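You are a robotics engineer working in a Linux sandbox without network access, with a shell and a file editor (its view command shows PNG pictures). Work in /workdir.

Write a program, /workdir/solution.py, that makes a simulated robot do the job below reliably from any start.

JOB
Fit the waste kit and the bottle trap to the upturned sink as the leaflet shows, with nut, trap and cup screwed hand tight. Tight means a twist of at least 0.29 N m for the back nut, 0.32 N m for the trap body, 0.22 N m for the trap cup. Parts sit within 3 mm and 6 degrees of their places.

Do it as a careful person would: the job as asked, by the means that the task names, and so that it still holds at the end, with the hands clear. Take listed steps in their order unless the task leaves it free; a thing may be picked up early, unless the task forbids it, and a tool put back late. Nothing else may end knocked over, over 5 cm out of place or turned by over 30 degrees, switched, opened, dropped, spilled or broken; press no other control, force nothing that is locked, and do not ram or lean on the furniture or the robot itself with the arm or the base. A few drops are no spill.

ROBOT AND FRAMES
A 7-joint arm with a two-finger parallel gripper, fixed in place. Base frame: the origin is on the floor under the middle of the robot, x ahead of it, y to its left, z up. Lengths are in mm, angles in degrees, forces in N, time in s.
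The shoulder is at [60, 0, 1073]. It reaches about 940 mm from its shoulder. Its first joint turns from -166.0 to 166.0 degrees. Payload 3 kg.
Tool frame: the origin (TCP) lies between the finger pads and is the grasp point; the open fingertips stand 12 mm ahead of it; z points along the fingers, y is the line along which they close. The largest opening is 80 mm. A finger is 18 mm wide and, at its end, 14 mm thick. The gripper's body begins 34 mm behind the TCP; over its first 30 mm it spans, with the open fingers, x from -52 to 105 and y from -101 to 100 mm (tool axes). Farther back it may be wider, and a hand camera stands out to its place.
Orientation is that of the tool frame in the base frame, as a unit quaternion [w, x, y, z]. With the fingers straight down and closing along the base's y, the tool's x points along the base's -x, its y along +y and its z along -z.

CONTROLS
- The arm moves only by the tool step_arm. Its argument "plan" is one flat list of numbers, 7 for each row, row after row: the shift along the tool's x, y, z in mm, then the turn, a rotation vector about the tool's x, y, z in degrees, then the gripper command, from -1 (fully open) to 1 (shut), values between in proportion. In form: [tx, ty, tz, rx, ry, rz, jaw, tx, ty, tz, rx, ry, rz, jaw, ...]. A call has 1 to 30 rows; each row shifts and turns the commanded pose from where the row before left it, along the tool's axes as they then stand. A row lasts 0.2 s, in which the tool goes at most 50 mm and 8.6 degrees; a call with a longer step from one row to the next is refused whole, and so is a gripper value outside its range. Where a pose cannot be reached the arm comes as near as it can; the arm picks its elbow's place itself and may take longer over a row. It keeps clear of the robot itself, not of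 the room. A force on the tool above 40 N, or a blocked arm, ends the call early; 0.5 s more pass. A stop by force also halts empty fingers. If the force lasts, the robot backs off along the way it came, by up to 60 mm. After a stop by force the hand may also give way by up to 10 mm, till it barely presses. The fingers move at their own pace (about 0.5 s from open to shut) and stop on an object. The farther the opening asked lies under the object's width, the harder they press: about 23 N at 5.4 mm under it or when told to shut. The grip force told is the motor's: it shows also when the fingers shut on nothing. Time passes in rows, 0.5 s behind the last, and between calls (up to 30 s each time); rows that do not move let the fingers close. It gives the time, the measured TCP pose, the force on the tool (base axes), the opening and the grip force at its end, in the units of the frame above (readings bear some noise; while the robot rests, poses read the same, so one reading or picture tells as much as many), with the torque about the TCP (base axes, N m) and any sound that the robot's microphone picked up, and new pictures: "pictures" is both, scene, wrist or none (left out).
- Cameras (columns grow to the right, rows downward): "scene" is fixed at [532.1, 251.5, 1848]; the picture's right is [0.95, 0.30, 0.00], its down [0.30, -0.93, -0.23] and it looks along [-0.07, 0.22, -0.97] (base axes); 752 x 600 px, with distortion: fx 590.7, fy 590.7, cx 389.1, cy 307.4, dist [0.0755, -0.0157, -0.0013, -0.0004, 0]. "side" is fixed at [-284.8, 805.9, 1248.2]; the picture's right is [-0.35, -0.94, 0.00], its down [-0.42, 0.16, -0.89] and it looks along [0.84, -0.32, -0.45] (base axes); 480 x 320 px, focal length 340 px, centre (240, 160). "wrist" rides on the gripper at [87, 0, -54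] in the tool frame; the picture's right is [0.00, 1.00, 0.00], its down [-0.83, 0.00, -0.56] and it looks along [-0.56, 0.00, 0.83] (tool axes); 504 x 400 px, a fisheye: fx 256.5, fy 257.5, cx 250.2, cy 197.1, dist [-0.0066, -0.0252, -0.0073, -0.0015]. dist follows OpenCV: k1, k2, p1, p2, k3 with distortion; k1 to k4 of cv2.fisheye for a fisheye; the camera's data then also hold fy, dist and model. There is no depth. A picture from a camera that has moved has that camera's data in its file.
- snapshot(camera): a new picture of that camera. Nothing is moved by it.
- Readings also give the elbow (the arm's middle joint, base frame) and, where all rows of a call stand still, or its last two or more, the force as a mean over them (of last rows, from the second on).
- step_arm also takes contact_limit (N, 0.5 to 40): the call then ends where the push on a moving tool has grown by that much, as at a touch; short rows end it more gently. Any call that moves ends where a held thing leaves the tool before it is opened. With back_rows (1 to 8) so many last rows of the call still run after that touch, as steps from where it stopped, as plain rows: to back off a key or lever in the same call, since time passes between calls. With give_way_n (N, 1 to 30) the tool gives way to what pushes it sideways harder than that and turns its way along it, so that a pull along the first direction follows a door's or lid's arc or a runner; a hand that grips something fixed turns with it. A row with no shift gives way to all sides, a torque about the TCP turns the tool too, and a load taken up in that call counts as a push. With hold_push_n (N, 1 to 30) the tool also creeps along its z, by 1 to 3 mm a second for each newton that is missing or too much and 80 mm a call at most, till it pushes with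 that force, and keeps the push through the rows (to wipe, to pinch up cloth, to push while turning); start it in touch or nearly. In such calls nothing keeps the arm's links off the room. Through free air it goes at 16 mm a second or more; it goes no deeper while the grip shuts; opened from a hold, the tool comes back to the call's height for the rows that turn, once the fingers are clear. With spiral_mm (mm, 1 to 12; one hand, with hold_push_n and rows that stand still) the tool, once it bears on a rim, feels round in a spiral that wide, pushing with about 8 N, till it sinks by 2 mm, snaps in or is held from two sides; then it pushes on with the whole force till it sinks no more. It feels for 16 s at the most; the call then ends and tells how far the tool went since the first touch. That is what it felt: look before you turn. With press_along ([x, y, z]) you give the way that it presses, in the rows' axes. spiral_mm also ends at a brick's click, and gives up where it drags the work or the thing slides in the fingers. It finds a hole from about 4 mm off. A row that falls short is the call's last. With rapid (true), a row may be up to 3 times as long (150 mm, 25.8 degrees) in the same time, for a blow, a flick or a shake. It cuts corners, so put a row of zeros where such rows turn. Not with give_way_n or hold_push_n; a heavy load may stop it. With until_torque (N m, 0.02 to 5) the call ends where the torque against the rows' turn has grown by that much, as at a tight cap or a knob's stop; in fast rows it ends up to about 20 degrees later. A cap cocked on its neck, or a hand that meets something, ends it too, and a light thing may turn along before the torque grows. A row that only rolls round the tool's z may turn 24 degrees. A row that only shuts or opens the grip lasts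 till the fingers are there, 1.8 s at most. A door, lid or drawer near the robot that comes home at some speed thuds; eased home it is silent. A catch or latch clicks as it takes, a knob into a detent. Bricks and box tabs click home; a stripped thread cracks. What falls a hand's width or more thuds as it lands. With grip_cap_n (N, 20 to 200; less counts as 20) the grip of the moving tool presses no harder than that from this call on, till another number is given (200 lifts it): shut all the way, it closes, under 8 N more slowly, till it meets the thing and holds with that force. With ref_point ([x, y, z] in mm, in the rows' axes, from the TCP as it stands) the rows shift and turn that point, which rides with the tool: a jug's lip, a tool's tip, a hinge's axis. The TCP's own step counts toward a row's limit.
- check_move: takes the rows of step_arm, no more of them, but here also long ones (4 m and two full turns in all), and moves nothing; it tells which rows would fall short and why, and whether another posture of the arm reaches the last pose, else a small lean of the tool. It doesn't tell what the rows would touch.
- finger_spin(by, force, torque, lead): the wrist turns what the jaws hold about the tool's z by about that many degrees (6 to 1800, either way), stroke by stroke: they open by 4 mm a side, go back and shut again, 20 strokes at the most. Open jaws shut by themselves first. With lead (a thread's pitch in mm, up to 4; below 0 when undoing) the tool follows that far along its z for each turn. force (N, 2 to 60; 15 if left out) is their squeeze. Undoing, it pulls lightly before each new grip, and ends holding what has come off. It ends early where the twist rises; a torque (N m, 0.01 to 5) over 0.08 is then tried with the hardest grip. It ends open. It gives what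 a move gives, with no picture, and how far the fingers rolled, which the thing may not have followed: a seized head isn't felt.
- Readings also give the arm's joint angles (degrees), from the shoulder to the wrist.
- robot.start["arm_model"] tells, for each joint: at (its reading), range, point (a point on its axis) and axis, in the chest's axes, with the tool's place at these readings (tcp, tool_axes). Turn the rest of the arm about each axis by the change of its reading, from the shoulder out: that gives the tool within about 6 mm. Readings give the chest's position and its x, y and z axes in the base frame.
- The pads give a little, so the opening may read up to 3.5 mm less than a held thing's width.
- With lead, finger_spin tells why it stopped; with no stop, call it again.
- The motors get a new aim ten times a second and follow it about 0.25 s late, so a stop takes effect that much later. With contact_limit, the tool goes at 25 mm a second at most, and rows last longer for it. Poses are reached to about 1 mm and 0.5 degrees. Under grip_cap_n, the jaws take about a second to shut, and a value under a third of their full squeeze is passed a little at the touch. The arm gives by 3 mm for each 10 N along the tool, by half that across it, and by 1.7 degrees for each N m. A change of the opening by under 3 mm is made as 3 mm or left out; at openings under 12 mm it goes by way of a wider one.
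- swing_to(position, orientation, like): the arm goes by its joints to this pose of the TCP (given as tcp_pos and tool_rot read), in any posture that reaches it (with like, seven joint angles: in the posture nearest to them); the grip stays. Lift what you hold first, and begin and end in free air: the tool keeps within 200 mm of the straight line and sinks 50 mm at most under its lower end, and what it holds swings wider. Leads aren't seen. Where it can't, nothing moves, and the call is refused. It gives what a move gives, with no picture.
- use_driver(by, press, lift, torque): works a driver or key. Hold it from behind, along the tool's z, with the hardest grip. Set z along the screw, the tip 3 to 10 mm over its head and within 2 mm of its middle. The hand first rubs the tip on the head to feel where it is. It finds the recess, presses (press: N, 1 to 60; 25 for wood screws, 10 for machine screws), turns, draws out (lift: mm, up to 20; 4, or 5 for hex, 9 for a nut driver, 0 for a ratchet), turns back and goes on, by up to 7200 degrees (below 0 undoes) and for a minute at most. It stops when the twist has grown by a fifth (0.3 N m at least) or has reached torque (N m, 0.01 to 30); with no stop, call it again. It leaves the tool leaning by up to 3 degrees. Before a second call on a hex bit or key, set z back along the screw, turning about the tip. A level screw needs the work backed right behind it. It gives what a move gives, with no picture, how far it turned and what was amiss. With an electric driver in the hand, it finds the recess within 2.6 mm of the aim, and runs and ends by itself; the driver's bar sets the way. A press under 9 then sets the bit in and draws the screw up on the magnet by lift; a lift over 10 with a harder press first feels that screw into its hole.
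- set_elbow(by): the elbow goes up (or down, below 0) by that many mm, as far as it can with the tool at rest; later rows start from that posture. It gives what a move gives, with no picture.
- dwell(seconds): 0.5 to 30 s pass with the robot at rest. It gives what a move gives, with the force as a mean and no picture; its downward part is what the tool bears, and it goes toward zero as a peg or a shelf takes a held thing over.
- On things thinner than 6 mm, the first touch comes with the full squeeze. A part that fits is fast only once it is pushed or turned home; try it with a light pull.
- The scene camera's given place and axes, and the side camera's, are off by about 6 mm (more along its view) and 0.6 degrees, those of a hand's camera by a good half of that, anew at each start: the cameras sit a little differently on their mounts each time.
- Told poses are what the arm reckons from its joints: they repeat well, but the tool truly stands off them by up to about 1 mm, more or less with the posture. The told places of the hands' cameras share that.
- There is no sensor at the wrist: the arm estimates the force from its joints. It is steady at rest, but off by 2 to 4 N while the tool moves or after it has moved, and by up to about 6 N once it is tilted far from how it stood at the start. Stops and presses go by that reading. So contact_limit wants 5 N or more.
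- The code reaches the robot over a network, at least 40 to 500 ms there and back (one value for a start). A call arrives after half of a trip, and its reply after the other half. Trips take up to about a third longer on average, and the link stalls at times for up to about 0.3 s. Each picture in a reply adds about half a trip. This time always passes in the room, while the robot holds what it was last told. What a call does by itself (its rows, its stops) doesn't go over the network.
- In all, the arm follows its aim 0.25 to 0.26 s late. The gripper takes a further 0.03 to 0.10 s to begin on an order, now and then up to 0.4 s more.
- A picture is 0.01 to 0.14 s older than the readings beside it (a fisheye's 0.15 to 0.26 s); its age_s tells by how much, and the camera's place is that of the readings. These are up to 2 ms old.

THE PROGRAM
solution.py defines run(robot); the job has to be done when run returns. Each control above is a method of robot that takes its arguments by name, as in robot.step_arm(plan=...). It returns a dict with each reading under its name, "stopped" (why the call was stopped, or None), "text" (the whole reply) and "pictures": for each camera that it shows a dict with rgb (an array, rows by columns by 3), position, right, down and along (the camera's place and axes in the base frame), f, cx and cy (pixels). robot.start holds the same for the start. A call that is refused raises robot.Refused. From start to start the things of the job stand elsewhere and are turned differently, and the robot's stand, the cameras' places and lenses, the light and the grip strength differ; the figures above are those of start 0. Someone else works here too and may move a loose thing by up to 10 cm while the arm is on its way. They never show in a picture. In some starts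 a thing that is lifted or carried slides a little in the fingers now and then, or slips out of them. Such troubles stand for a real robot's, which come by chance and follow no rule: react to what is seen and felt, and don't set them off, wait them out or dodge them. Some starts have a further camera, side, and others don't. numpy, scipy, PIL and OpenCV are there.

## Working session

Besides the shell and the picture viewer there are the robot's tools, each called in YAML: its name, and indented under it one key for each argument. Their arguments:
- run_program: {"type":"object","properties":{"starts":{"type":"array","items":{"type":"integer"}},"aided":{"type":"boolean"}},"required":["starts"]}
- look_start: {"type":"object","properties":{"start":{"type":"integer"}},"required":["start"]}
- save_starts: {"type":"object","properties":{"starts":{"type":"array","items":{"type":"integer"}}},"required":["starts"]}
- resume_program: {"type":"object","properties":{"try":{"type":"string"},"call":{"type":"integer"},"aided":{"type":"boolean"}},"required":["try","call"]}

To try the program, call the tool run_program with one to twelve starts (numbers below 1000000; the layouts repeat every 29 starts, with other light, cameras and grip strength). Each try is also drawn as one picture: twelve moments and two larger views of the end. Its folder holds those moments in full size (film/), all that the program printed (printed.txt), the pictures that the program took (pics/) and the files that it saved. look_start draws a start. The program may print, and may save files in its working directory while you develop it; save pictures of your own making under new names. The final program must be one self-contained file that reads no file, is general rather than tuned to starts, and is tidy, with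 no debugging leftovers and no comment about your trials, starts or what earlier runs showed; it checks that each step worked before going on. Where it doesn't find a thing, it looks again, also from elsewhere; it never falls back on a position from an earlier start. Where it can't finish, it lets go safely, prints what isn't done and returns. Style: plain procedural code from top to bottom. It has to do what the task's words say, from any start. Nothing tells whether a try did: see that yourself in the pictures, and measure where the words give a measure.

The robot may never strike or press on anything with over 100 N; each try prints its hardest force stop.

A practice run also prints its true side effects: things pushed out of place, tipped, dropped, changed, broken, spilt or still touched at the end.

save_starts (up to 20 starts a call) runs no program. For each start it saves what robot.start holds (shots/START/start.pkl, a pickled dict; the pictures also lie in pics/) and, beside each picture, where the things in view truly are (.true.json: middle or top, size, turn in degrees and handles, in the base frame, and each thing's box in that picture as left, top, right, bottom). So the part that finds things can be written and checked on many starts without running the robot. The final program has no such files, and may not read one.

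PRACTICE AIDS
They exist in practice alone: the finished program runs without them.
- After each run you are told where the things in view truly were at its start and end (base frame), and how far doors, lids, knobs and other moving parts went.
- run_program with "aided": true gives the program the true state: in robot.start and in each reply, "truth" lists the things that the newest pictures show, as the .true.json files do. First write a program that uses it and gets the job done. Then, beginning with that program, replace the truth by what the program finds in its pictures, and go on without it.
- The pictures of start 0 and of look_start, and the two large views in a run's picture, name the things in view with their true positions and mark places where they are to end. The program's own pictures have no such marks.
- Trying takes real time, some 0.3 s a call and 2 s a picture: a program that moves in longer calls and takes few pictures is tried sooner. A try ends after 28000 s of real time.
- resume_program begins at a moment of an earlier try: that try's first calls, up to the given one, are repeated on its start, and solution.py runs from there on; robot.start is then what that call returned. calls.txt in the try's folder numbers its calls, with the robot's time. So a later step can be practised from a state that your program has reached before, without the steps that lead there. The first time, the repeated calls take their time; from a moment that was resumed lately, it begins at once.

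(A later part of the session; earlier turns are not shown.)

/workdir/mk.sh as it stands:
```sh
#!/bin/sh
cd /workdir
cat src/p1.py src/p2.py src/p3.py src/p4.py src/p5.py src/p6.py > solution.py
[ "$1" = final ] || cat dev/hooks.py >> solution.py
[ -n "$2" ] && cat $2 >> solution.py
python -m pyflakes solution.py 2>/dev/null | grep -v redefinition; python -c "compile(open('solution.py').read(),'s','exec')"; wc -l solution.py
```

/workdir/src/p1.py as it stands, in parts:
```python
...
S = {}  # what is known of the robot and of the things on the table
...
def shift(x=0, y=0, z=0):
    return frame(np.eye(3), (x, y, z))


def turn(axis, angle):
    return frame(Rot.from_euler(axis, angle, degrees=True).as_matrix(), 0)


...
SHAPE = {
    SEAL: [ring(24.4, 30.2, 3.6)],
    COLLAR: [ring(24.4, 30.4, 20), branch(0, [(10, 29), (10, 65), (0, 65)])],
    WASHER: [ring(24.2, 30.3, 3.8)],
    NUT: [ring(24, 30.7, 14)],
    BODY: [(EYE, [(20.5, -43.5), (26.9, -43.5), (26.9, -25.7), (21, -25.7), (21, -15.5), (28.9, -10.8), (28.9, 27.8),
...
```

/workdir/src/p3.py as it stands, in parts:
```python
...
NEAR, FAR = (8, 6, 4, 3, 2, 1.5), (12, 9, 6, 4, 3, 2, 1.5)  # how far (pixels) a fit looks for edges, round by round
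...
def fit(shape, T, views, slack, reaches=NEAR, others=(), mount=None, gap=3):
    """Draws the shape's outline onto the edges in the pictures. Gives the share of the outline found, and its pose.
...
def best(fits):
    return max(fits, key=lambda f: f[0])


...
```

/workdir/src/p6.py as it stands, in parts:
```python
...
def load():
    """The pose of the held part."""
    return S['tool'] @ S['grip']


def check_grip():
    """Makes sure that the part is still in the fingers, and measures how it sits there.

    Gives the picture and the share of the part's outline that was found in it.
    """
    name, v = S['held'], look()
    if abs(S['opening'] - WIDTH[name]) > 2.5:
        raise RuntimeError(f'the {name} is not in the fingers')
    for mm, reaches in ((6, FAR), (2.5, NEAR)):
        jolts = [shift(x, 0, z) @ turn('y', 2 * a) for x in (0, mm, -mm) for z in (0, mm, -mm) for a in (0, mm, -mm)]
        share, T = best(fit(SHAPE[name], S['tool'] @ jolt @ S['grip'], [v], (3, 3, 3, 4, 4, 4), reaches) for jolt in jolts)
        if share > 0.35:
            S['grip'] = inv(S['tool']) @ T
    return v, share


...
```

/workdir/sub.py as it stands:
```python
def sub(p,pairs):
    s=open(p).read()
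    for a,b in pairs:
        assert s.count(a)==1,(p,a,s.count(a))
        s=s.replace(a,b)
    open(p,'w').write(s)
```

View /workdir/tmp/m.png

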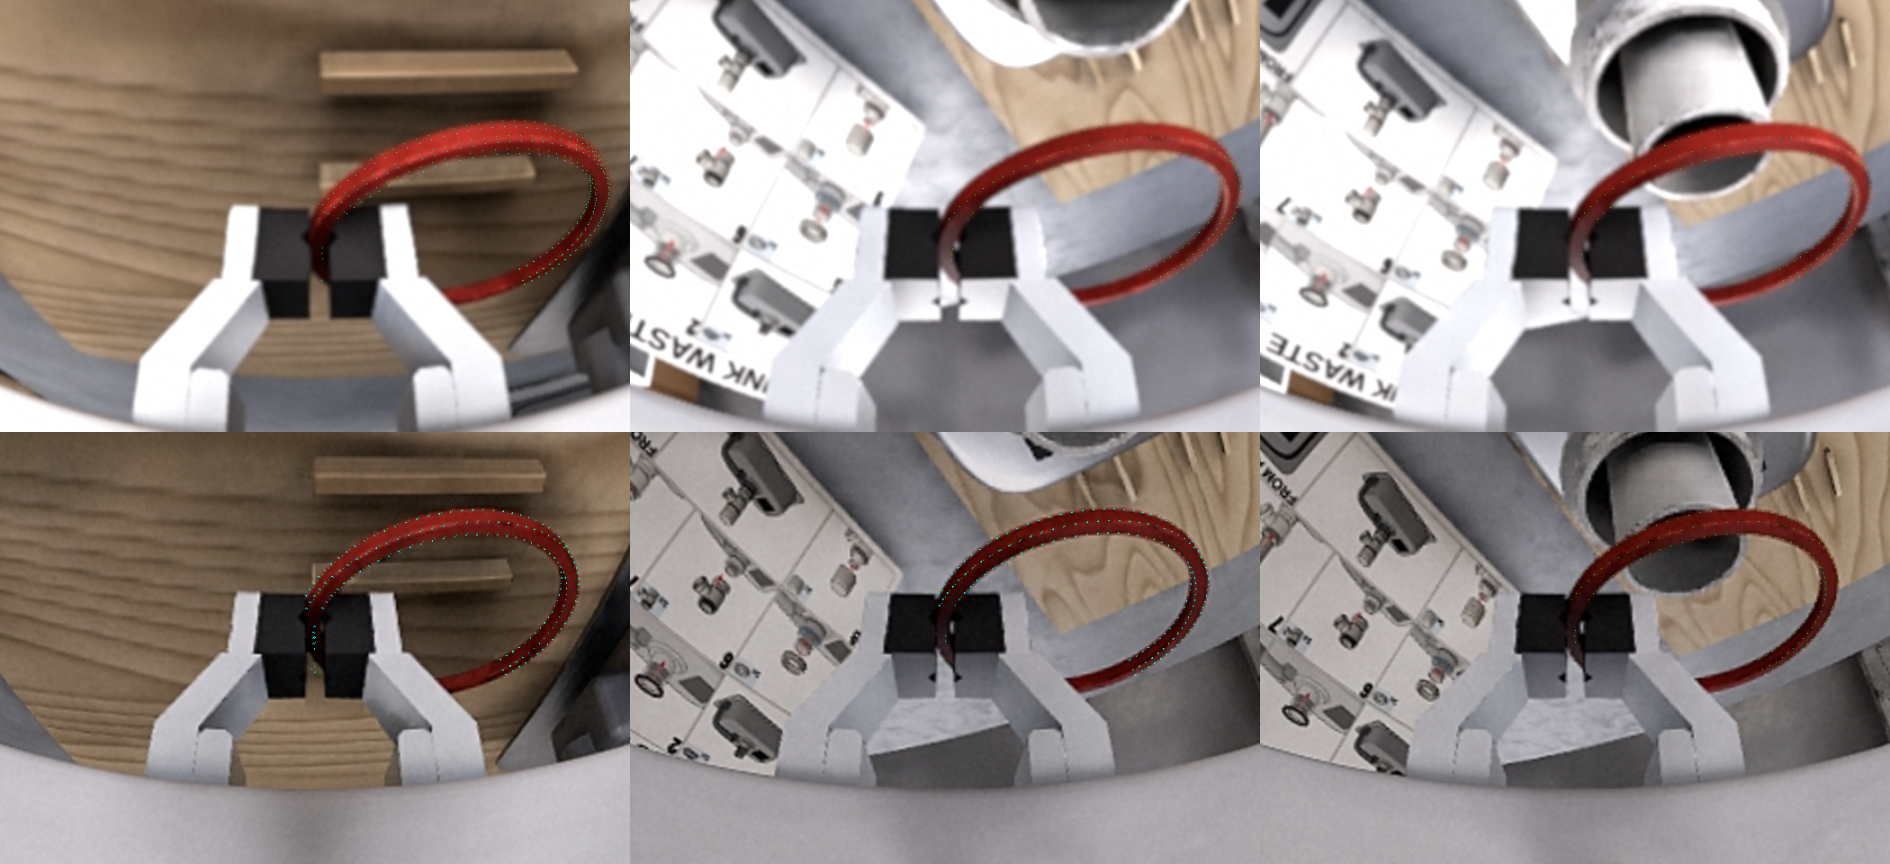

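```bash
cd /workdir && python - <<'EOF'
from sub import sub
sub('src/p6.py',[('''    for mm, reaches in ((6, FAR), (2.5, NEAR)):
        jolts = [shift(x, 0, z) @ turn('y', 2 * a) for x in (0, mm, -mm) for z in (0, mm, -mm) for a in (0, mm, -mm)]
        share, T = best(fit(SHAPE[name], S['tool'] @ jolt @ S['grip'], [v], (3, 3, 3, 4, 4, 4), reaches) for jolt in jolts)
        if share > 0.35:
            S['grip'] = inv(S['tool']) @ T
    return v, share
''','''    share, T = fit(SHAPE[name], load(), [v], (0.7, 0.7, 0.7, 3, 3, 3))
    slid = S['grip']
    for mm, reaches in ((6, FAR), (2.5, NEAR)):
        jolts = [shift(x, 0, z) @ turn('y', 2 * a) for x in (0, mm, -mm) for z in (0, mm, -mm) for a in (0, mm, -mm)]
        better, U = best(fit(SHAPE[name], S['tool'] @ jolt @ slid, [v], (3, 3, 3, 4, 4, 4), reaches) for jolt in jolts)
        slid = inv(S['tool']) @ U
    if better > share + 0.1:
        share, T = better, U
    if share > 0.35:
        S['grip'] = inv(S['tool']) @ T
    return v, share
''')])
EOF
./mk.sh
```

```text
1318 solution.py
```

run_program:
  starts: [116,95,98,99,109,110,111,113,115,120]
  aided: true

```text
start 116: the program ran to its end; ended at 1013 s after 342 calls; force stops 0; side effects: none; picture: runs/022_start116/film.png
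truly, at the start (base frame, mm): rubber seal middle [254.0, 693.0, 762.0], turned -45.0 degrees; overflow collar middle [185.0, 622.0, 762.0], turned 120.0 degrees; slip washer middle [325.0, 764.0, 762.0], turned -45.0 degrees; dip tube middle [793.0, 285.0, 789.0], turned 2.0 degrees; cup seal middle [615.0, 333.0, 762.0], turned -45.0 degrees; back nut middle [322.0, 480.0, 758.0], turned 58.0 degrees; trap body middle [722.0, 459.0, 780.0], turned -138.0 degrees; trap cup middle [708.0, 176.0, 777.0], turned 0.0 degrees
truly, at the end (base frame, mm): rubber seal middle [494.0, 580.0, 861.0], turned 16.0 degrees; overflow collar middle [508.0, 568.0, 873.0], turned -46.0 degrees; slip washer middle [495.0, 580.0, 885.0], turned 18.0 degrees; dip tube middle [793.0, 285.0, 789.0], turned 2.0 degrees; cup seal middle [615.0, 333.0, 762.0], turned -45.0 degrees; back nut middle [495.0, 580.0, 894.0], turned -69.0 degrees; trap body middle [727.0, 258.0, 780.0], turned 86.0 degrees; trap cup middle [708.0, 176.0, 777.0], turned 0.0 degrees; upturned sink middle [497.0, 577.0, 835.0], turned -45.0 degrees; sink kit board middle [474.0, 559.0, 750.0], turned -45.0 degrees; sink leaflet middle [827.0, 719.0, 873.0], turned -38.0 degrees
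trap body: the trap body cannot be grasped where it lies
trap body: the trap body cannot be grasped where it lies
trap body: the trap body cannot be grasped where it lies
trap body: the trap body cannot be grasped where it lies
trap body: the trap body cannot be grasped where it lies
Stopped: the trap body could not be fitted. Not fitted: trap body, dip tube, cup seal, trap cup

start 95: the program ran to its end; ended at 1155 s after 355 calls; force stops 0; side effects: none; picture: runs/022_start95/film.png
truly, at the start (base frame, mm): rubber seal middle [290.0, 516.0, 762.0], turned -45.0 degrees; overflow collar middle [211.0, 567.0, 762.0], turned 50.0 degrees; slip washer middle [361.0, 587.0, 762.0], turned -45.0 degrees; dip tube middle [835.0, 355.0, 756.0], turned 133.0 degrees; cup seal middle [651.0, 156.0, 762.0], turned -45.0 degrees; back nut middle [257.0, 426.0, 759.0], turned 119.0 degrees; trap body middle [816.0, 223.0, 780.0], turned 103.0 degrees; trap cup middle [742.0, 36.0, 777.0], turned 114.0 degrees
truly, at the end (base frame, mm): rubber seal middle [527.0, 403.0, 861.0], turned -162.0 degrees; overflow collar middle [540.0, 390.0, 873.0], turned -45.0 degrees; slip washer middle [526.0, 402.0, 885.0], turned 13.0 degrees; dip tube middle [527.0, 402.0, 974.0], turned 106.0 degrees; cup seal middle [527.0, 401.0, 980.0], turned -22.0 degrees; back nut middle [527.0, 402.0, 894.0], turned 82.0 degrees; trap body middle [538.0, 391.0, 946.0], turned -45.0 degrees; trap cup middle [527.0, 402.0, 1007.0], turned -128.0 degrees
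dip tube: the arm fell short

start 98: the program ran to its end; ended at 1015 s after 316 calls; force stops 0; side effects: none; picture: runs/022_start98/film.png
truly, at the start (base frame, mm): rubber seal middle [148.0, 658.0, 762.0], turned -45.0 degrees; overflow collar middle [62.0, 829.0, 762.0], turned -35.0 degrees; slip washer middle [219.0, 728.0, 762.0], turned -45.0 degrees; dip tube middle [676.0, 211.0, 789.0], turned 134.0 degrees; cup seal middle [509.0, 297.0, 762.0], turned -45.0 degrees; back nut middle [3.0, 711.0, 759.0], turned -23.0 degrees; trap body middle [695.0, 444.0, 775.0], turned 116.0 degrees; trap cup middle [590.0, 354.0, 777.0], turned -160.0 degrees
truly, at the end (base frame, mm): rubber seal middle [388.0, 544.0, 861.0], turned 12.0 degrees; overflow collar middle [401.0, 530.0, 873.0], turned -45.0 degrees; slip washer middle [389.0, 543.0, 885.0], turned -162.0 degrees; dip tube middle [389.0, 544.0, 974.0], turned -167.0 degrees; cup seal middle [389.0, 543.0, 980.0], turned 6.0 degrees; back nut middle [388.0, 543.0, 894.0], turned 31.0 degrees; trap body middle [399.0, 532.0, 946.0], turned -47.0 degrees; trap cup middle [388.0, 543.0, 1007.0], turned 173.0 degrees
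dip tube: the arm fell short

start 99: the program ran to its end; ended at 1131 s after 356 calls; force stops 0; side effects: none; picture: runs/022_start99/film.png
truly, at the start (base frame, mm): rubber seal middle [148.0, 516.0, 762.0], turned -45.0 degrees; overflow collar middle [199.0, 721.0, 762.0], turned -157.0 degrees; slip washer middle [219.0, 587.0, 762.0], turned -45.0 degrees; dip tube middle [748.0, 143.0, 789.0], turned -17.0 degrees; cup seal middle [509.0, 156.0, 762.0], turned -45.0 degrees; back nut middle [313.0, 670.0, 757.0], turned 164.0 degrees; trap body middle [719.0, 280.0, 775.0], turned 116.0 degrees; trap cup middle [641.0, 98.0, 777.0], turned 150.0 degrees
truly, at the end (base frame, mm): rubber seal middle [389.0, 404.0, 861.0], turned -163.0 degrees; overflow collar middle [403.0, 391.0, 873.0], turned -45.0 degrees; slip washer middle [390.0, 403.0, 885.0], turned -165.0 degrees; dip tube middle [390.0, 403.0, 974.0], turned 97.0 degrees; cup seal middle [389.0, 404.0, 980.0], turned 38.0 degrees; back nut middle [389.0, 404.0, 894.0], turned -22.0 degrees; trap body middle [400.0, 392.0, 946.0], turned -46.0 degrees; trap cup middle [389.0, 404.0, 1007.0], turned -90.0 degrees
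dip tube: the arm fell short

start 109: the program ran to its end; ended at 1388 s after 483 calls; force stops 0; side effects: none; picture: runs/022_start109/film.png
truly, at the start (base frame, mm): rubber seal middle [325.0, 622.0, 762.0], turned -45.0 degrees; overflow collar middle [273.0, 697.0, 762.0], turned 41.0 degrees; slip washer middle [396.0, 693.0, 762.0], turned -45.0 degrees; dip tube middle [844.0, 73.0, 757.0], turned -138.0 degrees; cup seal middle [686.0, 262.0, 762.0], turned -45.0 degrees; back nut middle [380.0, 447.0, 759.0], turned 180.0 degrees; trap body middle [569.0, 258.0, 779.0], turned -19.0 degrees; trap cup middle [671.0, 153.0, 777.0], turned 154.0 degrees; upturned sink middle [568.0, 507.0, 835.0], turned -45.0 degrees; sink kit board middle [544.0, 488.0, 750.0], turned -45.0 degrees
truly, at the end (base frame, mm): rubber seal middle [564.0, 508.0, 861.0], turned -167.0 degrees; overflow collar middle [576.0, 495.0, 873.0], turned -45.0 degrees; slip washer middle [563.0, 508.0, 885.0], turned -161.0 degrees; dip tube middle [564.0, 508.0, 974.0], turned -118.0 degrees; cup seal middle [565.0, 508.0, 980.0], turned 42.0 degrees; back nut middle [564.0, 508.0, 894.0], turned -130.0 degrees; trap body middle [575.0, 496.0, 946.0], turned -46.0 degrees; trap cup middle [564.0, 508.0, 1007.0], turned -86.0 degrees
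trap body: stopped in row 6: the held thing left the tool; the commanded pose is now the measured one
dip tube: stopped in row 5: the held thing left the tool; the commanded pose is now the measured one
dip tube: the arm fell short

start 110: the program ran to its end; ended at 1167 s after 344 calls; force stops 0; side effects: none; picture: runs/022_start110/film.png
truly, at the start (base frame, mm): rubber seal middle [325.0, 552.0, 762.0], turned -45.0 degrees; overflow collar middle [159.0, 626.0, 762.0], turned 46.0 degrees; slip washer middle [396.0, 622.0, 762.0], turned -45.0 degrees; dip tube middle [719.0, 261.0, 789.0], turned 83.0 degrees; cup seal middle [686.0, 191.0, 762.0], turned -45.0 degrees; back nut middle [215.0, 532.0, 759.0], turned -134.0 degrees; trap body middle [915.0, 299.0, 774.0], turned -13.0 degrees; trap cup middle [798.0, 67.0, 777.0], turned 92.0 degrees
truly, at the end (base frame, mm): rubber seal middle [566.0, 438.0, 861.0], turned -166.0 degrees; overflow collar middle [578.0, 425.0, 873.0], turned -45.0 degrees; slip washer middle [565.0, 439.0, 885.0], turned 18.0 degrees; dip tube middle [566.0, 439.0, 974.0], turned -158.0 degrees; cup seal middle [566.0, 438.0, 980.0], turned 9.0 degrees; back nut middle [565.0, 439.0, 894.0], turned -24.0 degrees; trap body middle [577.0, 427.0, 946.0], turned -46.0 degrees; trap cup middle [565.0, 439.0, 1007.0], turned 150.0 degrees
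dip tube: the arm fell short

start 111: the program ran to its end; ended at 1184 s after 362 calls; force stops 0; side effects: none; picture: runs/022_start111/film.png
truly, at the start (base frame, mm): rubber seal middle [290.0, 516.0, 762.0], turned -45.0 degrees; overflow collar middle [201.0, 617.0, 762.0], turned -89.0 degrees; slip washer middle [360.0, 587.0, 762.0], turned -45.0 degrees; dip tube middle [816.0, 84.0, 789.0], turned -20.0 degrees; cup seal middle [650.0, 156.0, 762.0], turned -45.0 degrees; back nut middle [445.0, 660.0, 759.0], turned -81.0 degrees; trap body middle [766.0, 268.0, 780.0], turned 170.0 degrees; trap cup middle [907.0, 137.0, 774.0], turned -108.0 degrees; upturned sink middle [533.0, 401.0, 835.0], turned -45.0 degrees; sink kit board middle [509.0, 382.0, 750.0], turned -45.0 degrees
truly, at the end (base frame, mm): rubber seal middle [529.0, 403.0, 861.0], turned -150.0 degrees; overflow collar middle [542.0, 389.0, 873.0], turned -45.0 degrees; dip tube middle [530.0, 402.0, 974.0], turned 96.0 degrees; cup seal middle [529.0, 402.0, 980.0], turned 11.0 degrees; back nut middle [529.0, 403.0, 894.0], turned -149.0 degrees; trap body middle [540.0, 391.0, 946.0], turned -45.0 degrees; trap cup middle [529.0, 403.0, 1007.0], turned 10.0 degrees
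dip tube: the arm fell short

start 113: the program ran to its end; ended at 1054 s after 334 calls; force stops 0; side effects: none; picture: runs/022_start113/film.png
truly, at the start (base frame, mm): rubber seal middle [78.0, 658.0, 762.0], turned -45.0 degrees; overflow collar middle [86.0, 523.0, 762.0], turned -20.0 degrees; slip washer middle [148.0, 728.0, 762.0], turned -45.0 degrees; dip tube middle [407.0, 212.0, 789.0], turned -120.0 degrees; cup seal middle [438.0, 297.0, 762.0], turned -45.0 degrees; back nut middle [-7.0, 734.0, 759.0], turned 70.0 degrees; trap body middle [707.0, 318.0, 776.0], turned -65.0 degrees; trap cup middle [564.0, 146.0, 773.0], turned 75.0 degrees; upturned sink middle [320.0, 542.0, 835.0], turned -45.0 degrees
truly, at the end (base frame, mm): rubber seal middle [317.0, 545.0, 861.0], turned -135.0 degrees; overflow collar middle [330.0, 530.0, 873.0], turned -45.0 degrees; slip washer middle [316.0, 544.0, 885.0], turned 42.0 degrees; dip tube middle [318.0, 544.0, 974.0], turned -61.0 degrees; cup seal middle [317.0, 544.0, 980.0], turned 25.0 degrees; back nut middle [317.0, 544.0, 894.0], turned 62.0 degrees; trap body middle [328.0, 532.0, 946.0], turned -46.0 degrees; trap cup middle [317.0, 544.0, 1007.0], turned 136.0 degrees
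dip tube: the arm fell short

start 115: the program ran to its end; ended at 1050 s after 360 calls; force stops 0; side effects: none; picture: runs/022_start115/film.png
truly, at the start (base frame, mm): rubber seal middle [290.0, 587.0, 762.0], turned -45.0 degrees; overflow collar middle [252.0, 787.0, 762.0], turned -110.0 degrees; slip washer middle [361.0, 658.0, 762.0], turned -45.0 degrees; dip tube middle [851.0, 281.0, 789.0], turned 68.0 degrees; cup seal middle [651.0, 226.0, 762.0], turned -45.0 degrees; back nut middle [214.0, 534.0, 759.0], turned -138.0 degrees; trap body middle [754.0, 60.0, 776.0], turned 31.0 degrees; trap cup middle [744.0, 194.0, 777.0], turned -148.0 degrees; upturned sink middle [533.0, 471.0, 835.0], turned -45.0 degrees; sink kit board middle [509.0, 453.0, 750.0], turned -45.0 degrees
truly, at the end (base frame, mm): rubber seal middle [530.0, 474.0, 861.0], turned -166.0 degrees; overflow collar middle [543.0, 460.0, 873.0], turned -45.0 degrees; slip washer middle [530.0, 475.0, 885.0], turned -163.0 degrees; dip tube middle [851.0, 281.0, 789.0], turned 68.0 degrees; cup seal middle [741.0, 316.0, 795.0], turned -54.0 degrees; back nut middle [530.0, 474.0, 894.0], turned -116.0 degrees; trap body middle [729.0, 304.0, 795.0], turned 44.0 degrees; trap cup middle [744.0, 194.0, 777.0], turned -148.0 degrees; upturned sink middle [532.0, 472.0, 835.0], turned -45.0 degrees; sink kit board middle [509.0, 453.0, 750.0], turned -45.0 degrees; sink leaflet middle [787.0, 696.0, 873.0], turned -54.0 degrees
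trap body: stopped in row 4: the held thing left the tool; the commanded pose is now the measured one
trap body: the cup seal is not to be found
trap body: the cup seal is not to be found
trap body: the cup seal is not to be found
trap body: the cup seal is not to be found
Stopped: the trap body could not be fitted. Not fitted: trap body, dip tube, cup seal, trap cup

start 120: the program ran to its end; ended at 1300 s after 480 calls; force stops 0; side effects: none; picture: runs/022_start120/film.png
truly, at the start (base frame, mm): rubber seal middle [255.0, 622.0, 762.0], turned -45.0 degrees; overflow collar middle [225.0, 771.0, 762.0], turned 33.0 degrees; slip washer middle [325.0, 693.0, 762.0], turned -45.0 degrees; dip tube middle [542.0, 216.0, 789.0], turned 64.0 degrees; cup seal middle [615.0, 262.0, 762.0], turned -45.0 degrees; back nut middle [123.0, 694.0, 759.0], turned -5.0 degrees; trap body middle [832.0, 268.0, 779.0], turned -158.0 degrees; trap cup middle [718.0, 288.0, 777.0], turned 44.0 degrees; upturned sink middle [497.0, 507.0, 835.0], turned -45.0 degrees; sink kit board middle [474.0, 488.0, 750.0], turned -45.0 degrees
truly, at the end (base frame, mm): rubber seal middle [494.0, 507.0, 861.0], turned 24.0 degrees; overflow collar middle [508.0, 493.0, 873.0], turned -44.0 degrees; slip washer middle [495.0, 506.0, 885.0], turned -169.0 degrees; dip tube middle [495.0, 507.0, 974.0], turned -178.0 degrees; cup seal middle [494.0, 506.0, 980.0], turned 14.0 degrees; back nut middle [495.0, 507.0, 894.0], turned -157.0 degrees; trap body middle [506.0, 495.0, 946.0], turned -45.0 degrees; trap cup middle [495.0, 507.0, 1007.0], turned 126.0 degrees
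back nut: the back nut does not go on
dip tube: the arm fell short
```

```bash
cd /workdir; grep -h -B2 -A4 "step hold" runs/022_start9[58]/log.txt | cut -c1-170; echo "#### 115"; sed -n '/plan trap body/,$p' runs/022_start115/log.txt | head -50 | cut -c1-170; echo '#### 116';  sed -n '/plan trap body/,$p' runs/022_start116/log.txt | grep -E "plan|locate trap b|!!|put_down" | head -20 | cut -c1-170
```

```text
   902 c280   check_grip s0.89 w32.2 [-1.8  0.2 36. ] h-149.8 l179.6 err [-0.9  0.6 -0.8] y110.0 t180 v79
   910 c285   creep left 0.0 part [ -0.1  -0.6 129.6] h120.2 l0.2 v79
   913 c286   step hold [  2.   -1.  157.7] F[-5.7, -4.0, 24.8] w32.2 TRUE [528.0, 401.0, 974.0] y110.0 t180 v79
   914 c287   let_go [  2.2  -0.6 157.7] F[-2.1, -0.9, -0.5] v79
   917 c289   recover  v79
   930 c295    find_stack s0.7 [527.4 402.1 852. ] h-44.6 l0.0 TRUE [530.0, 399.0, 835.0] y-45.0 t0 v82
   930 c295   inspect dip tube q0.65 [  0.5   0.2 122.7] h-0.0 l0.4 TRUE [528.0, 402.0, 975.0] y110.0 t180 v82
--
   773 c247       STOP stopped in row 13: the force on the tool changed by as much as was ask [ 388.7  543.4 1024.3] F [-0.6, -0.5, 2.9]
   773 c247   creep left 5.9 part [ -0.6   0.2 136.4] h60.2 l0.3 v70
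   776 c248   step hold [  0.1   1.  157.8] F[-3.2, -7.1, 24.2] w32.2 TRUE [388.0, 544.0, 974.0] y-166.0 t0 v70
   778 c249   let_go [  0.2   1.2 157.8] F[0.7, 0.0, 1.0] v70
   780 c251   recover  v70
   797 c259    find_stack s0.69 [388.8 543.1 851.9] h-45.3 l0.0 TRUE [391.0, 541.0, 835.0] y-45.0 t0 v73
   797 c259   inspect dip tube q0.54 [ -0.3  -0.1 122.7] h-0.0 l0.6 TRUE [389.0, 544.0, 974.0] y-166.0 t0 v73
#### 115
   513 c174   plan trap body tilt68 lean45 m37 room3.0 z46 -> [ 320. -120.] up lean68 v53
   539 c181    creep left 0.0  v54
   545 c187    check_grip s0.65 w52.8 [40.2 -0.2 23.3] h102.4 l112.7 err [ 0.6 -1.   0.1] y32.0 t110 v55
   558 c190   check_grip s0.58 w52.4 [40.3  0.2 23.7] h104.2 l113.7 err [0.6 0.4 0.9] y102.0 t1 v56
   562 c192        STOP stopped in row 6: the force on the tool changed by as much as was aske [646.2 135.6 843.2] F [-0.3, 1.7, 3.2]
   562 c192    creep left 7.4 part [ 321.9 -149.8  -55.3] h150.3 l0.3 v56
   563 c193    let_go [ 322.5 -155.3   -8.9] F[0.2, 1.9, 2.2] v56
   565 c194   put_down [615.4 101.3 863.6] h-132.9 l113.6 v56
   606 c205   locate trap body q0.65 [551.3 134.1 769.5] h61.3 l86.2 err [-0.4 -0.6  0.2] y61.0 t86 v61
   606 c205   plan trap body tilt23 lean65 m21 room13.1 z48 -> [260.  40.] up lean23 v61
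   628 c210    creep left 0.0  v62
   634 c216    check_grip s0.68 w52.8 [18.  -0.2 45.5] h-105.2 l157.0 err [ 0.5 -0.9 -0. ] y63.0 t88 v63
   645 c219   check_grip s0.60 w52.4 [16.4 -0.2 46.1] h-103.2 l158.4 err [-0.5 -1.3 -0. ] y42.0 t1 v64
   650 c221        STOP stopped in row 6: the force on the tool changed by as much as was aske [722.7 294.8 844.9] F [0.2, 2.3, 0.3]
   650 c221    creep left 6.5 part [261.1  10.7 -56.1] h90.3 l0.2 v64
   651 c222    let_go [263.   11.   -7.2] F[0.6, 2.5, 0.0] v64
   652 c223   put_down [732.9 279.9 891.6] h-59.2 l158.3 v64
   661 c228   locate trap body q0.61 [721.3 296.1 796. ] h44.4 l0.0 err [ 0.2 -1.2  1. ] y44.0 t0 v66
   661 c228   plan trap body tilt0 lean0 m46 room14.3 z46 v66
   675 c233    creep left 0.0  v67
   680 c238       STOP stopped in row 4: the held thing left the tool; the commanded pose is  [720.3 296.1 866.6] F [0.7, -1.5, -2.1]
   680 c238   !! take trap body: RuntimeError stopped in row 4: the held thing left the tool; the commanded pose is now the measured one q 0.61 w 0.0 v67
   682 c239    let_go [260.5  10.2  14.5] F[0.6, -1.3, -2.0] v67
   683 c240   recover  v67
   698 c246    find_stack s0.74 [529.8 473.9 852.1] h-45.3 l0.0 TRUE [532.0, 472.0, 835.0] y-45.0 t0 v70
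   698 c246   inspect trap body q0.17 None TRUE [729.0, 304.0, 795.0] y44.0 t0 v70
   715 c250   locate trap body q0.6 [717.5 292.9 796.1] h43.6 l0.0 err [-0.4 -0.5  1.1] y44.0 t0 v72
   730 c255   locate dip tube q0.82 [851.3 281.2 789.9] h-45.2 l0.0 err [0.3 0.2 0.9] y68.0 t0 v74
   775 c270   !! locate cup seal: RuntimeError the cup seal is not to be found q 0.07 w 63.8 v80
   777 c271   recover  v80
   794 c279    find_stack s0.75 [529.7 473.7 852. ] h-45.3 l0.0 TRUE [532.0, 472.0, 835.0] y-45.0 t0 v83
   794 c279   inspect trap body q0.17 None TRUE [729.0, 304.0, 795.0] y44.0 t0 v83
   812 c283   locate trap body q0.63 [717.2 293.  795.7] h44.0 l0.0 err [-0.8 -0.4  0.7] y44.0 t0 v85
   825 c287   locate dip tube q0.82 [851.6 281.2 789.4] h-45.2 l0.0 err [0.6 0.2 0.4] y68.0 t0 v87
   862 c298   !! locate cup seal: RuntimeError the cup seal is not to be found q 0.82 w 63.8 v91
   864 c299   recover  v91
   878 c305    find_stack s0.75 [529.8 473.9 852. ] h-45.3 l0.0 TRUE [532.0, 472.0, 835.0] y-45.0 t0 v94
   878 c305   inspect trap body q0.18 None TRUE [729.0, 304.0, 795.0] y44.0 t0 v94
   896 c309   locate trap body q0.63 [717.4 292.8 795.8] h44.0 l0.0 err [-0.6 -0.5  0.8] y44.0 t0 v96
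   909 c313   locate dip tube q0.83 [851.3 281.1 789.8] h-45.2 l0.0 err [0.3 0.1 0.8] y68.0 t0 v98
   946 c325   !! locate cup seal: RuntimeError the cup seal is not to be found q 0.83 w 63.8 v102
   948 c326   recover  v102
   965 c334    find_stack s0.76 [530. 474. 852.] h-45.3 l0.0 TRUE [532.0, 472.0, 835.0] y-45.0 t0 v105
   965 c334   inspect trap body q0.17 None TRUE [729.0, 304.0, 795.0] y44.0 t0 v105
   982 c338   locate trap body q0.65 [717.4 292.9 795.8] h44.1 l0.0 err [-0.6 -0.5  0.8] y44.0 t0 v107
   995 c342   locate dip tube q0.84 [851.6 281.2 789.7] h-45.2 l0.0 err [0.6 0.2 0.7] y68.0 t0 v109
  1033 c353   !! locate cup seal: RuntimeError the cup seal is not to be found q 0.84 w 63.8 v113
  1035 c354   recover  v113
  1050 c361    find_stack s0.76 [529.9 473.9 852. ] h-45.3 l0.0 TRUE [532.0, 472.0, 835.0] y-45.0 t0 v116
  1050 c361   inspect trap body q0.17 None TRUE [729.0, 304.0, 795.0] y44.0 t0 v116
#### 116
   518 c181   plan trap body tilt90 lean24 m30 room2.0 z-34 -> [360. -40.] LYING lean22 v53
   556 c197   put_down [656.8 287.  830.6] h-164.6 l157.7 v56
   566 c202   locate trap body q0.68 [695.4 278.1 781.6] h105.4 l86.7 err [ 0.4  0.7 -0.4] y106.0 t86 v58
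   566 c202   plan trap body tilt90 lean8 m35 room1.1 z42 -> [ 340. -120.] up lean90 v58
   611 c220   put_down [572.1 248.1 838.5] h13.5 l90.6 v61
   658 c233   locate trap body q0.67 [726.2 243.1 781.7] h86.2 l87.1 err [ 0.2  0.3 -0.4] y86.0 t86 v66
   658 c233   !! plan trap body: RuntimeError the trap body cannot be grasped where it lies q 0.67 w 64.0 v66
   709 c246   locate trap body q0.57 [726.2 242.7 781.8] h86.0 l85.0 err [ 0.2 -0.2 -0.2] y86.0 t86 v71
   743 c259   !! plan trap body: RuntimeError the trap body cannot be grasped where it lies q 0.68 w 64.0 v77
   787 c272   locate trap body q0.61 [726.3 243.1 782.1] h86.1 l86.6 err [0.3 0.2 0.4] y86.0 t86 v82
   821 c285   !! plan trap body: RuntimeError the trap body cannot be grasped where it lies q 0.68 w 64.0 v88
   867 c297   locate trap body q0.57 [726.3 242.9 782.5] h85.8 l86.5 err [0.4 0.  0.5] y86.0 t86 v93
   902 c309   !! plan trap body: RuntimeError the trap body cannot be grasped where it lies q 0.68 w 64.0 v99
   948 c322   locate trap body q0.6 [726.5 243.1 781.7] h85.9 l86.3 err [ 0.6  0.3 -0.3] y86.0 t86 v104
   982 c334   !! plan trap body: RuntimeError the trap body cannot be grasped where it lies q 0.69 w 64.0 v110
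  1012 c343  !! install trap body: RuntimeError the trap body could not be fitted q 0.17 w 64.0 v113
```

```bash
cd /workdir && echo "#### 120"; sed -n '/plan back nut/,/back nut DONE/p' runs/022_start120/log.txt | grep -v STOP | head -60 | cut -c1-170; echo "#### 109"; grep -B4 -A7 "held thing left" runs/022_start109/log.txt | cut -c1-190
```

```text
#### 120
   397 c183   plan back nut tilt0 lean0 m28 room1.5 z7 v50
   410 c188    creep left 0.0  v51
   414 c192    check_grip s0.64 w60.5 [ 0.1 -0.4  6.9] h120.3 l179.5 err [-0.2 -0.5 -0. ] y-5.0 t0 v52
   426 c195   check_grip s0.53 w60.5 [0.3 0.3 7. ] h120.3 l179.9 err [-0.3  0.  -0.4] y-155.0 t0 v53
   426 c195   find_stack s0.67 [494.9 508.9 852. ] h-45.5 l0.0 TRUE [498.0, 506.0, 835.0] y-45.0 t0 v53
   429 c197   check_grip s0.58 w60.5 [0.5 0.6 7. ] h120.3 l179.4 err [-0.7 -0.4 -0.1] y-156.0 t0 v54
   436 c202   creep left 12.4 part [ 0.3  0.1 57.4] h-149.8 l0.2 v54
   439 c206   creep left 12.4 part [ 0.4  0.1 57.4] h-149.8 l0.1 v54
   444 c211   creep left 12.6 part [-0.8  0.7 57.6] h-150.0 l0.4 v54
   449 c216   creep left 12.5 part [-0.1 -0.8 57.5] h-149.8 l0.2 v54
   453 c221   creep left 16.3 part [-0.9  1.2 61.3] h-150.3 l0.2 v54
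   458 c226   creep left 12.5 part [-0.5 -0.9 57.5] h-149.8 l0.3 v54
   460 c228   creep left 14.7 part [ 1.1 -0.1 59.7] h-150.3 l0.2 v54
   464 c233   creep left 16.1 part [ 1.1  1.4 61.1] h-149.7 l0.1 v54
   467 c236   creep left 16.2 part [-2.5  0.1 61.2] h-150.3 l0.1 v54
   470 c239   creep left 14.7 part [ 1.  -2.1 59.7] h-149.7 l0.3 v54
   474 c244   creep left 17.0 part [-0.7  2.4 62. ] h-149.9 l0.4 v54
   479 c249   creep left 14.0 part [-1.3 -1.7 59. ] h-150.3 l0.7 v54
   484 c254   creep left 16.2 part [ 1.7 -0.9 61.2] h-150.2 l0.1 v54
   495 c258     creep left 14.3 part [-392.4 -134.6  -85.1] h1.0 l0.4 v54
   496 c259     let_go [-392.6 -134.9  -78.1] F[-2.1, 1.1, 0.8] v54
   497 c260    put_down [122.8 693.9 824. ] h75.8 l179.6 v54
   497 c260   recover  v54
   514 c266    find_stack s0.71 [494.2 507.5 852.1] h-45.2 l0.0 TRUE [497.0, 505.0, 835.0] y-45.0 t0 v57
   514 c266   inspect back nut q0.27 None TRUE [123.0, 694.0, 759.0] y0.0 t0 v57
   527 c270   locate back nut q0.79 [122.4 693.9 758.5] h-44.5 l0.0 err [-0.6 -0.1 -0.5] y0.0 t0 v59
   546 c276   locate trap body q0.7 [846.3 273.4 781.3] h-158.0 l85.3 err [-0.7 -0.3  0.2] y-158.0 t85 v61
   560 c280   locate dip tube q0.9 [541.4 215.6 789.4] h-44.5 l0.0 err [-0.6 -0.4  0.4] y64.0 t0 v63
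   570 c284   locate cup seal q0.72 [615.3 260.8 761.3] h-44.5 l0.0 err [-0.7 -0.2 -0.7] y-45.0 t0 v65
   579 c288   locate trap cup q0.76 [718.3 287.9 777.1] h-44.5 l0.0 err [-0.7 -0.1  0.1] y44.0 t0 v67
   579 c288   plan back nut tilt0 lean0 m28 room1.5 z7 v67
   598 c295    creep left 0.0  v68
   604 c301    check_grip s0.64 w60.8 [ 0.6 -0.5  6.9] h120.1 l179.3 err [-0.1 -0.4 -0.2] y-1.0 t0 v69
   616 c304   check_grip s0.56 w60.8 [0.9 0.6 6.7] h120.1 l179.2 err [-0.1 -0.4 -0.2] y-151.0 t0 v70
   616 c304   find_stack s0.65 [494.1 507.6 852.1] h-45.4 l0.0 TRUE [497.0, 505.0, 835.0] y-45.0 t0 v70
   620 c306   check_grip s0.54 w60.8 [1.  0.2 6.8] h120.1 l179.3 err [-0.3  0.3 -0.3] y-152.0 t1 v71
   626 c311   creep left 5.9 part [ 0.1  0.3 50.9] h-150.0 l0.2 v71
   677 c312   spin ('back nut', 800, 0.35) False ['fingers rolled: 800.0'] [ 0.8  0.5 52.8] w76.5 j[48. 32.  2. 99. -2. 50. 27.] v71
   725 c313   spin ('back nut', 800, 0.35) True ['fingers rolled: 592.0'] [ 0.2  0.1 49.5] w76.2 j[55. 32. -6. 99.  3. 49. 65.] v71
   736 c314   spin ('back nut', 60, 0.45) True ['fingers rolled: 0.0'] [ 0.  -0.2 49.5] w77.4 j[ 55.  32.  -6. 100.   3.  48.  66.] v71
   751 c322    find_stack s0.73 [494.4 506.8 852.1] h-45.2 l0.0 TRUE [497.0, 505.0, 835.0] y-45.0 t0 v74
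   751 c322   inspect back nut q0.6 [ 0.  -0.1 41.1] h-0.0 l1.1 TRUE [495.0, 507.0, 894.0] y-157.0 t0 v74
   751 c322  install === back nut DONE cpu 62 v74
#### 109
   566 c199   locate trap body q0.7 [768.6 175.6 795.5] h14.7 l0.0 err [-0.6 -0.5  0.5] y15.0 t0 v58
   566 c199   plan trap body tilt0 lean0 m45 room35.4 z46 v58
   581 c205    creep left 0.0  v59
   587 c210    check_grip s0.78 w52.9 [-0.2  0.1 45.7] h-90.3 l179.7 err [-0.6  0.1 -0.9] y15.0 t0 v60
   590 c211       STOP stopped in row 6: the held thing left the tool; the commanded pose is  [767.  177.6 988.8] F [0.4, 0.9, -0.3]
   590 c211   !! travel : RuntimeError stopped in row 6: the held thing left the tool; the commanded pose is now the measured one q 0.79 w 0.0 v60
   592 c212    let_go [377.9 -86.8 136.9] F[0.5, 1.2, -0.4] v60
   593 c213   recover  v60
   615 c222    find_stack s0.84 [565.2 508.7 852. ] h-45.7 l0.0 TRUE [567.0, 506.0, 835.0] y-45.0 t0 v63
   615 c222   inspect trap body q0.19 None TRUE [789.0, 234.0, 780.0] y-28.0 t86 v63
   666 c235   locate trap body q0.79 [775.1 242.2 781.7] h-28.8 l87.0 err [-0.6  0.9 -0.4] y-28.0 t86 v68
   680 c239   locate dip tube q0.79 [844.1  73.  756.4] h41.3 l89.8 err [ 0.1 -0.  -0.6] y-138.0 t90 v70
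   690 c243   locate cup seal q0.76 [686.1 261.2 761.8] h-45.1 l0.0 err [ 0.1 -0.8 -0.2] y-45.0 t0 v72
--
   965 c326  install === trap body DONE cpu 125 v91
   965 c326   plan dip tube tilt53 lean38 m40 room4.8 z38 -> [400. -60.] up lean53 v91
   980 c332    creep left 0.0  v92
   986 c338    check_grip s0.74 w31.9 [26.9  0.6 27.3] h-89.7 l129.3 err [-0.6  0.2 -1.5] y-139.0 t90 v93
   988 c339       STOP stopped in row 5: the held thing left the tool; the commanded pose is  [799.2  99.8 901.5] F [0.0, -1.5, 1.0]
   988 c339       SOUND ['heard: thud']
   988 c339   !! travel : RuntimeError stopped in row 5: the held thing left the tool; the commanded pose is now the measured one q 0.74 w 0.0 v93
   989 c340    let_go [ 456.3 -118.    49.1] F[0.8, 0.3, 0.0] v93
   991 c341   recover  v93
  1009 c348    find_stack s0.76 [565.2 509.  852. ] h-45.5 l0.0 TRUE [567.0, 507.0, 835.0] y-45.0 t0 v96
  1009 c348   inspect dip tube q0.16 None TRUE [812.0, 96.0, 763.0] y-139.0 t101 v96
  1049 c360   locate dip tube q0.73 [812.   95.4 763.4] h43.4 l101.9 err [ 0.  -0.6  0.4] y-139.0 t101 v101
  1060 c364   locate cup seal q0.77 [685.9 261.2 761.5] h-45.1 l0.0 err [-0.1 -0.8 -0.5] y-45.0 t0 v103
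  1069 c368   locate trap cup q0.77 [671.1 153.5 777.2] h-45.1 l0.0 err [0.1 0.5 0.2] y154.0 t0 v105
```

```bash
cd /workdir && ls && cat mk.sh && wc -l src/* && cat src/p1*
```

```text
dev
mk.sh
pics
runs
shots
solution.py
src
start0
sub.py
tmp
tools_m.py
#!/bin/sh
cd /workdir
cat src/p1.py src/p2.py src/p3.py src/p4.py src/p5.py src/p6.py > solution.py
[ "$1" = final ] || cat dev/hooks.py >> solution.py
[ -n "$2" ] && cat $2 >> solution.py
python -m pyflakes solution.py 2>/dev/null | grep -v redefinition; python -c "compile(open('solution.py').read(),'s','exec')"; wc -l solution.py
  122 src/p1.py
  202 src/p2.py
  274 src/p3.py
  180 src/p4.py
  116 src/p5.py
  337 src/p6.py
 1231 total
"""Fits the waste kit and the bottle trap to the upturned sink, in the leaflet's order.

Lengths are in mm and angles in degrees. A pose is a 4 x 4 frame in the base frame. The parts are
found by drawing their known outlines onto the edges in the pictures.
"""
import cv2
import numpy as np
from numpy.linalg import inv, norm
from scipy.spatial.transform import Rotation as Rot

S = {}  # what is known of the robot and of the things on the table


# ---------------------------------------------------------------- frames

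def unit(v):
    return np.asarray(v, float) / (norm(v, axis=-1, keepdims=True) + 1e-12)


def frame(R, p):
    T = np.zeros(np.shape(R)[:-2] + (4, 4))
    T[..., :3, :3], T[..., :3, 3], T[..., 3, 3] = R, p, 1
    return T


def shift(x=0, y=0, z=0):
    return frame(np.eye(3), (x, y, z))


def turn(axis, angle):
    return frame(Rot.from_euler(axis, angle, degrees=True).as_matrix(), 0)


def nudge(d):
    """The frame of a shift d[:3] and a turn d[3:]."""
    return frame(Rot.from_rotvec(np.radians(d[3:])).as_matrix(), d[:3])


def shifted(T, d):
    """The pose T shifted by d[:3] and turned about its own middle by d[3:], along the base's axes."""
    return frame(nudge(d)[:3, :3] @ T[:3, :3], T[:3, 3] + d[:3])


def apply(T, P):
    return P @ np.swapaxes(T[..., :3, :3], -1, -2) + (T[:3, 3] if T.ndim == 2 else T[..., None, :3, 3])


def apart(A, B):
    """The distance and the angle between two poses."""
    return norm(A[:3, 3] - B[:3, 3]), np.degrees(Rot.from_matrix(A[:3, :3].T @ B[:3, :3]).magnitude())


def heading(T):
    return np.degrees(np.arctan2(T[..., 1, 0], T[..., 0, 0]))


def lean(T):
    """How far the z axis is off the vertical, up or down."""
    return np.degrees(np.arccos(np.minimum(np.abs(T[..., 2, 2]), 1)))


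def wrap(angle):
    return (angle + 180) % 360 - 180


EYE = np.eye(4)
DOWN = turn('x', 180)


# ---------------------------------------------------------------- the things

def ring(inner, outer, height):
    return EYE, [(inner, -height / 2), (outer, -height / 2), (outer, height / 2), (inner, height / 2), (inner, -height / 2)]


def branch(z, profile):
    return shift(z=z) @ turn('y', 90), profile


def rectangle(x0, x1, y0, y1, z=0, corner=0):
    """The four sides as wires, each short of the corners by so much."""
    return ([(None, [(x0 + corner, y, z), (x1 - corner, y, z)]) for y in (y0, y1)]
            + [(None, [(x, y0 + corner, z), (x, y1 - corner, z)]) for x in (x0, x1)])


def moved(shape, T):
    return [(None, apply(T, np.array(data, float))) if F is None else (T @ F, data) for F, data in shape]


SEAL, COLLAR, WASHER, NUT, BODY, TUBE, CUP_SEAL, CUP = PARTS = (
    'rubber seal', 'overflow collar', 'slip washer', 'back nut', 'trap body', 'dip tube', 'cup seal', 'trap cup')

# A shape is a list of turned pieces (the frame of the axis, a profile of radii and heights) and wires (None, two ends).
TAIL = [(EYE, [(43.6, 0), (35.6, 7), (23.4, 7), (23.4, 50.8), (19.8, 50.8), (19.8, 67), (16.6, 67), (16.6, 0)])]
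PAD = rectangle(-125, -60, -40, 40)
SINK = TAIL + PAD + rectangle(-185, 185, -114, 114, -98, 25)
PLANK = rectangle(-440, 440, -160, 160)
SHEET = rectangle(-210, 210, 0, 297)
SHAPE = {
    SEAL: [ring(24.4, 30.2, 3.6)],
    COLLAR: [ring(24.4, 30.4, 20), branch(0, [(10, 29), (10, 65), (0, 65)])],
    WASHER: [ring(24.2, 30.3, 3.8)],
    NUT: [ring(24, 30.7, 14)],
    BODY: [(EYE, [(20.5, -43.5), (26.9, -43.5), (26.9, -25.7), (21, -25.7), (21, -15.5), (28.9, -10.8), (28.9, 27.8),
                  (30.8, 27.8), (30.8, 31.7), (26, 31.7), (26, 43.5), (23.8, 43.5), (20.5, -43.5)]),
           branch(8.1, [(18.5, 24), (18.5, 45.6), (22.1, 45.6), (22.1, 61.5), (17.6, 61.5), (17.6, 24)])],
    TUBE: [ring(14, 16.4, 75)],
    CUP_SEAL: [ring(27.6, 30.5, 3.2)],
    CUP: [(EYE, [(27, -25), (31.2, -25), (30, 18.5), (23, 25), (0, 25)])],
}

# A colour is three ranges: red over green, green over blue and brightness, as logarithms taken against the board's wood.
COLOUR = dict.fromkeys(PARTS, ((-0.19, -0.02), (-0.27, -0.07), (-0.3, 1)))
COLOUR[SEAL] = (-0.2, 0.12), (-0.3, 0.12), (-3, -0.8)
COLOUR[COLLAR] = (-0.2, -0.04), (-0.3, -0.12), (-0.9, 0.05)
COLOUR[WASHER] = (-0.8, -0.2), (-1.2, -0.33), (-1.5, 0.1)
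COLOUR[CUP_SEAL] = (0.2, 1.5), (-0.2, 0.4), (-2, -0.3)
TABLE, BOARD, SINK_TOP = 740, 752, 852  # heights over the floor
SEAT = dict(zip(PARTS, (9, 21, 33, 42, 94.5, 122.5, 128, 155)))  # the fitted parts' middles, over the sink's top
RINGS = SEAL, WASHER, CUP_SEAL
KEYED = COLLAR, BODY  # their branches must point to the overflow pipe, along the sink's x
RAILS = {SEAL: (-250, -60), WASHER: (-250, 40), CUP_SEAL: (260, -60)}  # on the board
```

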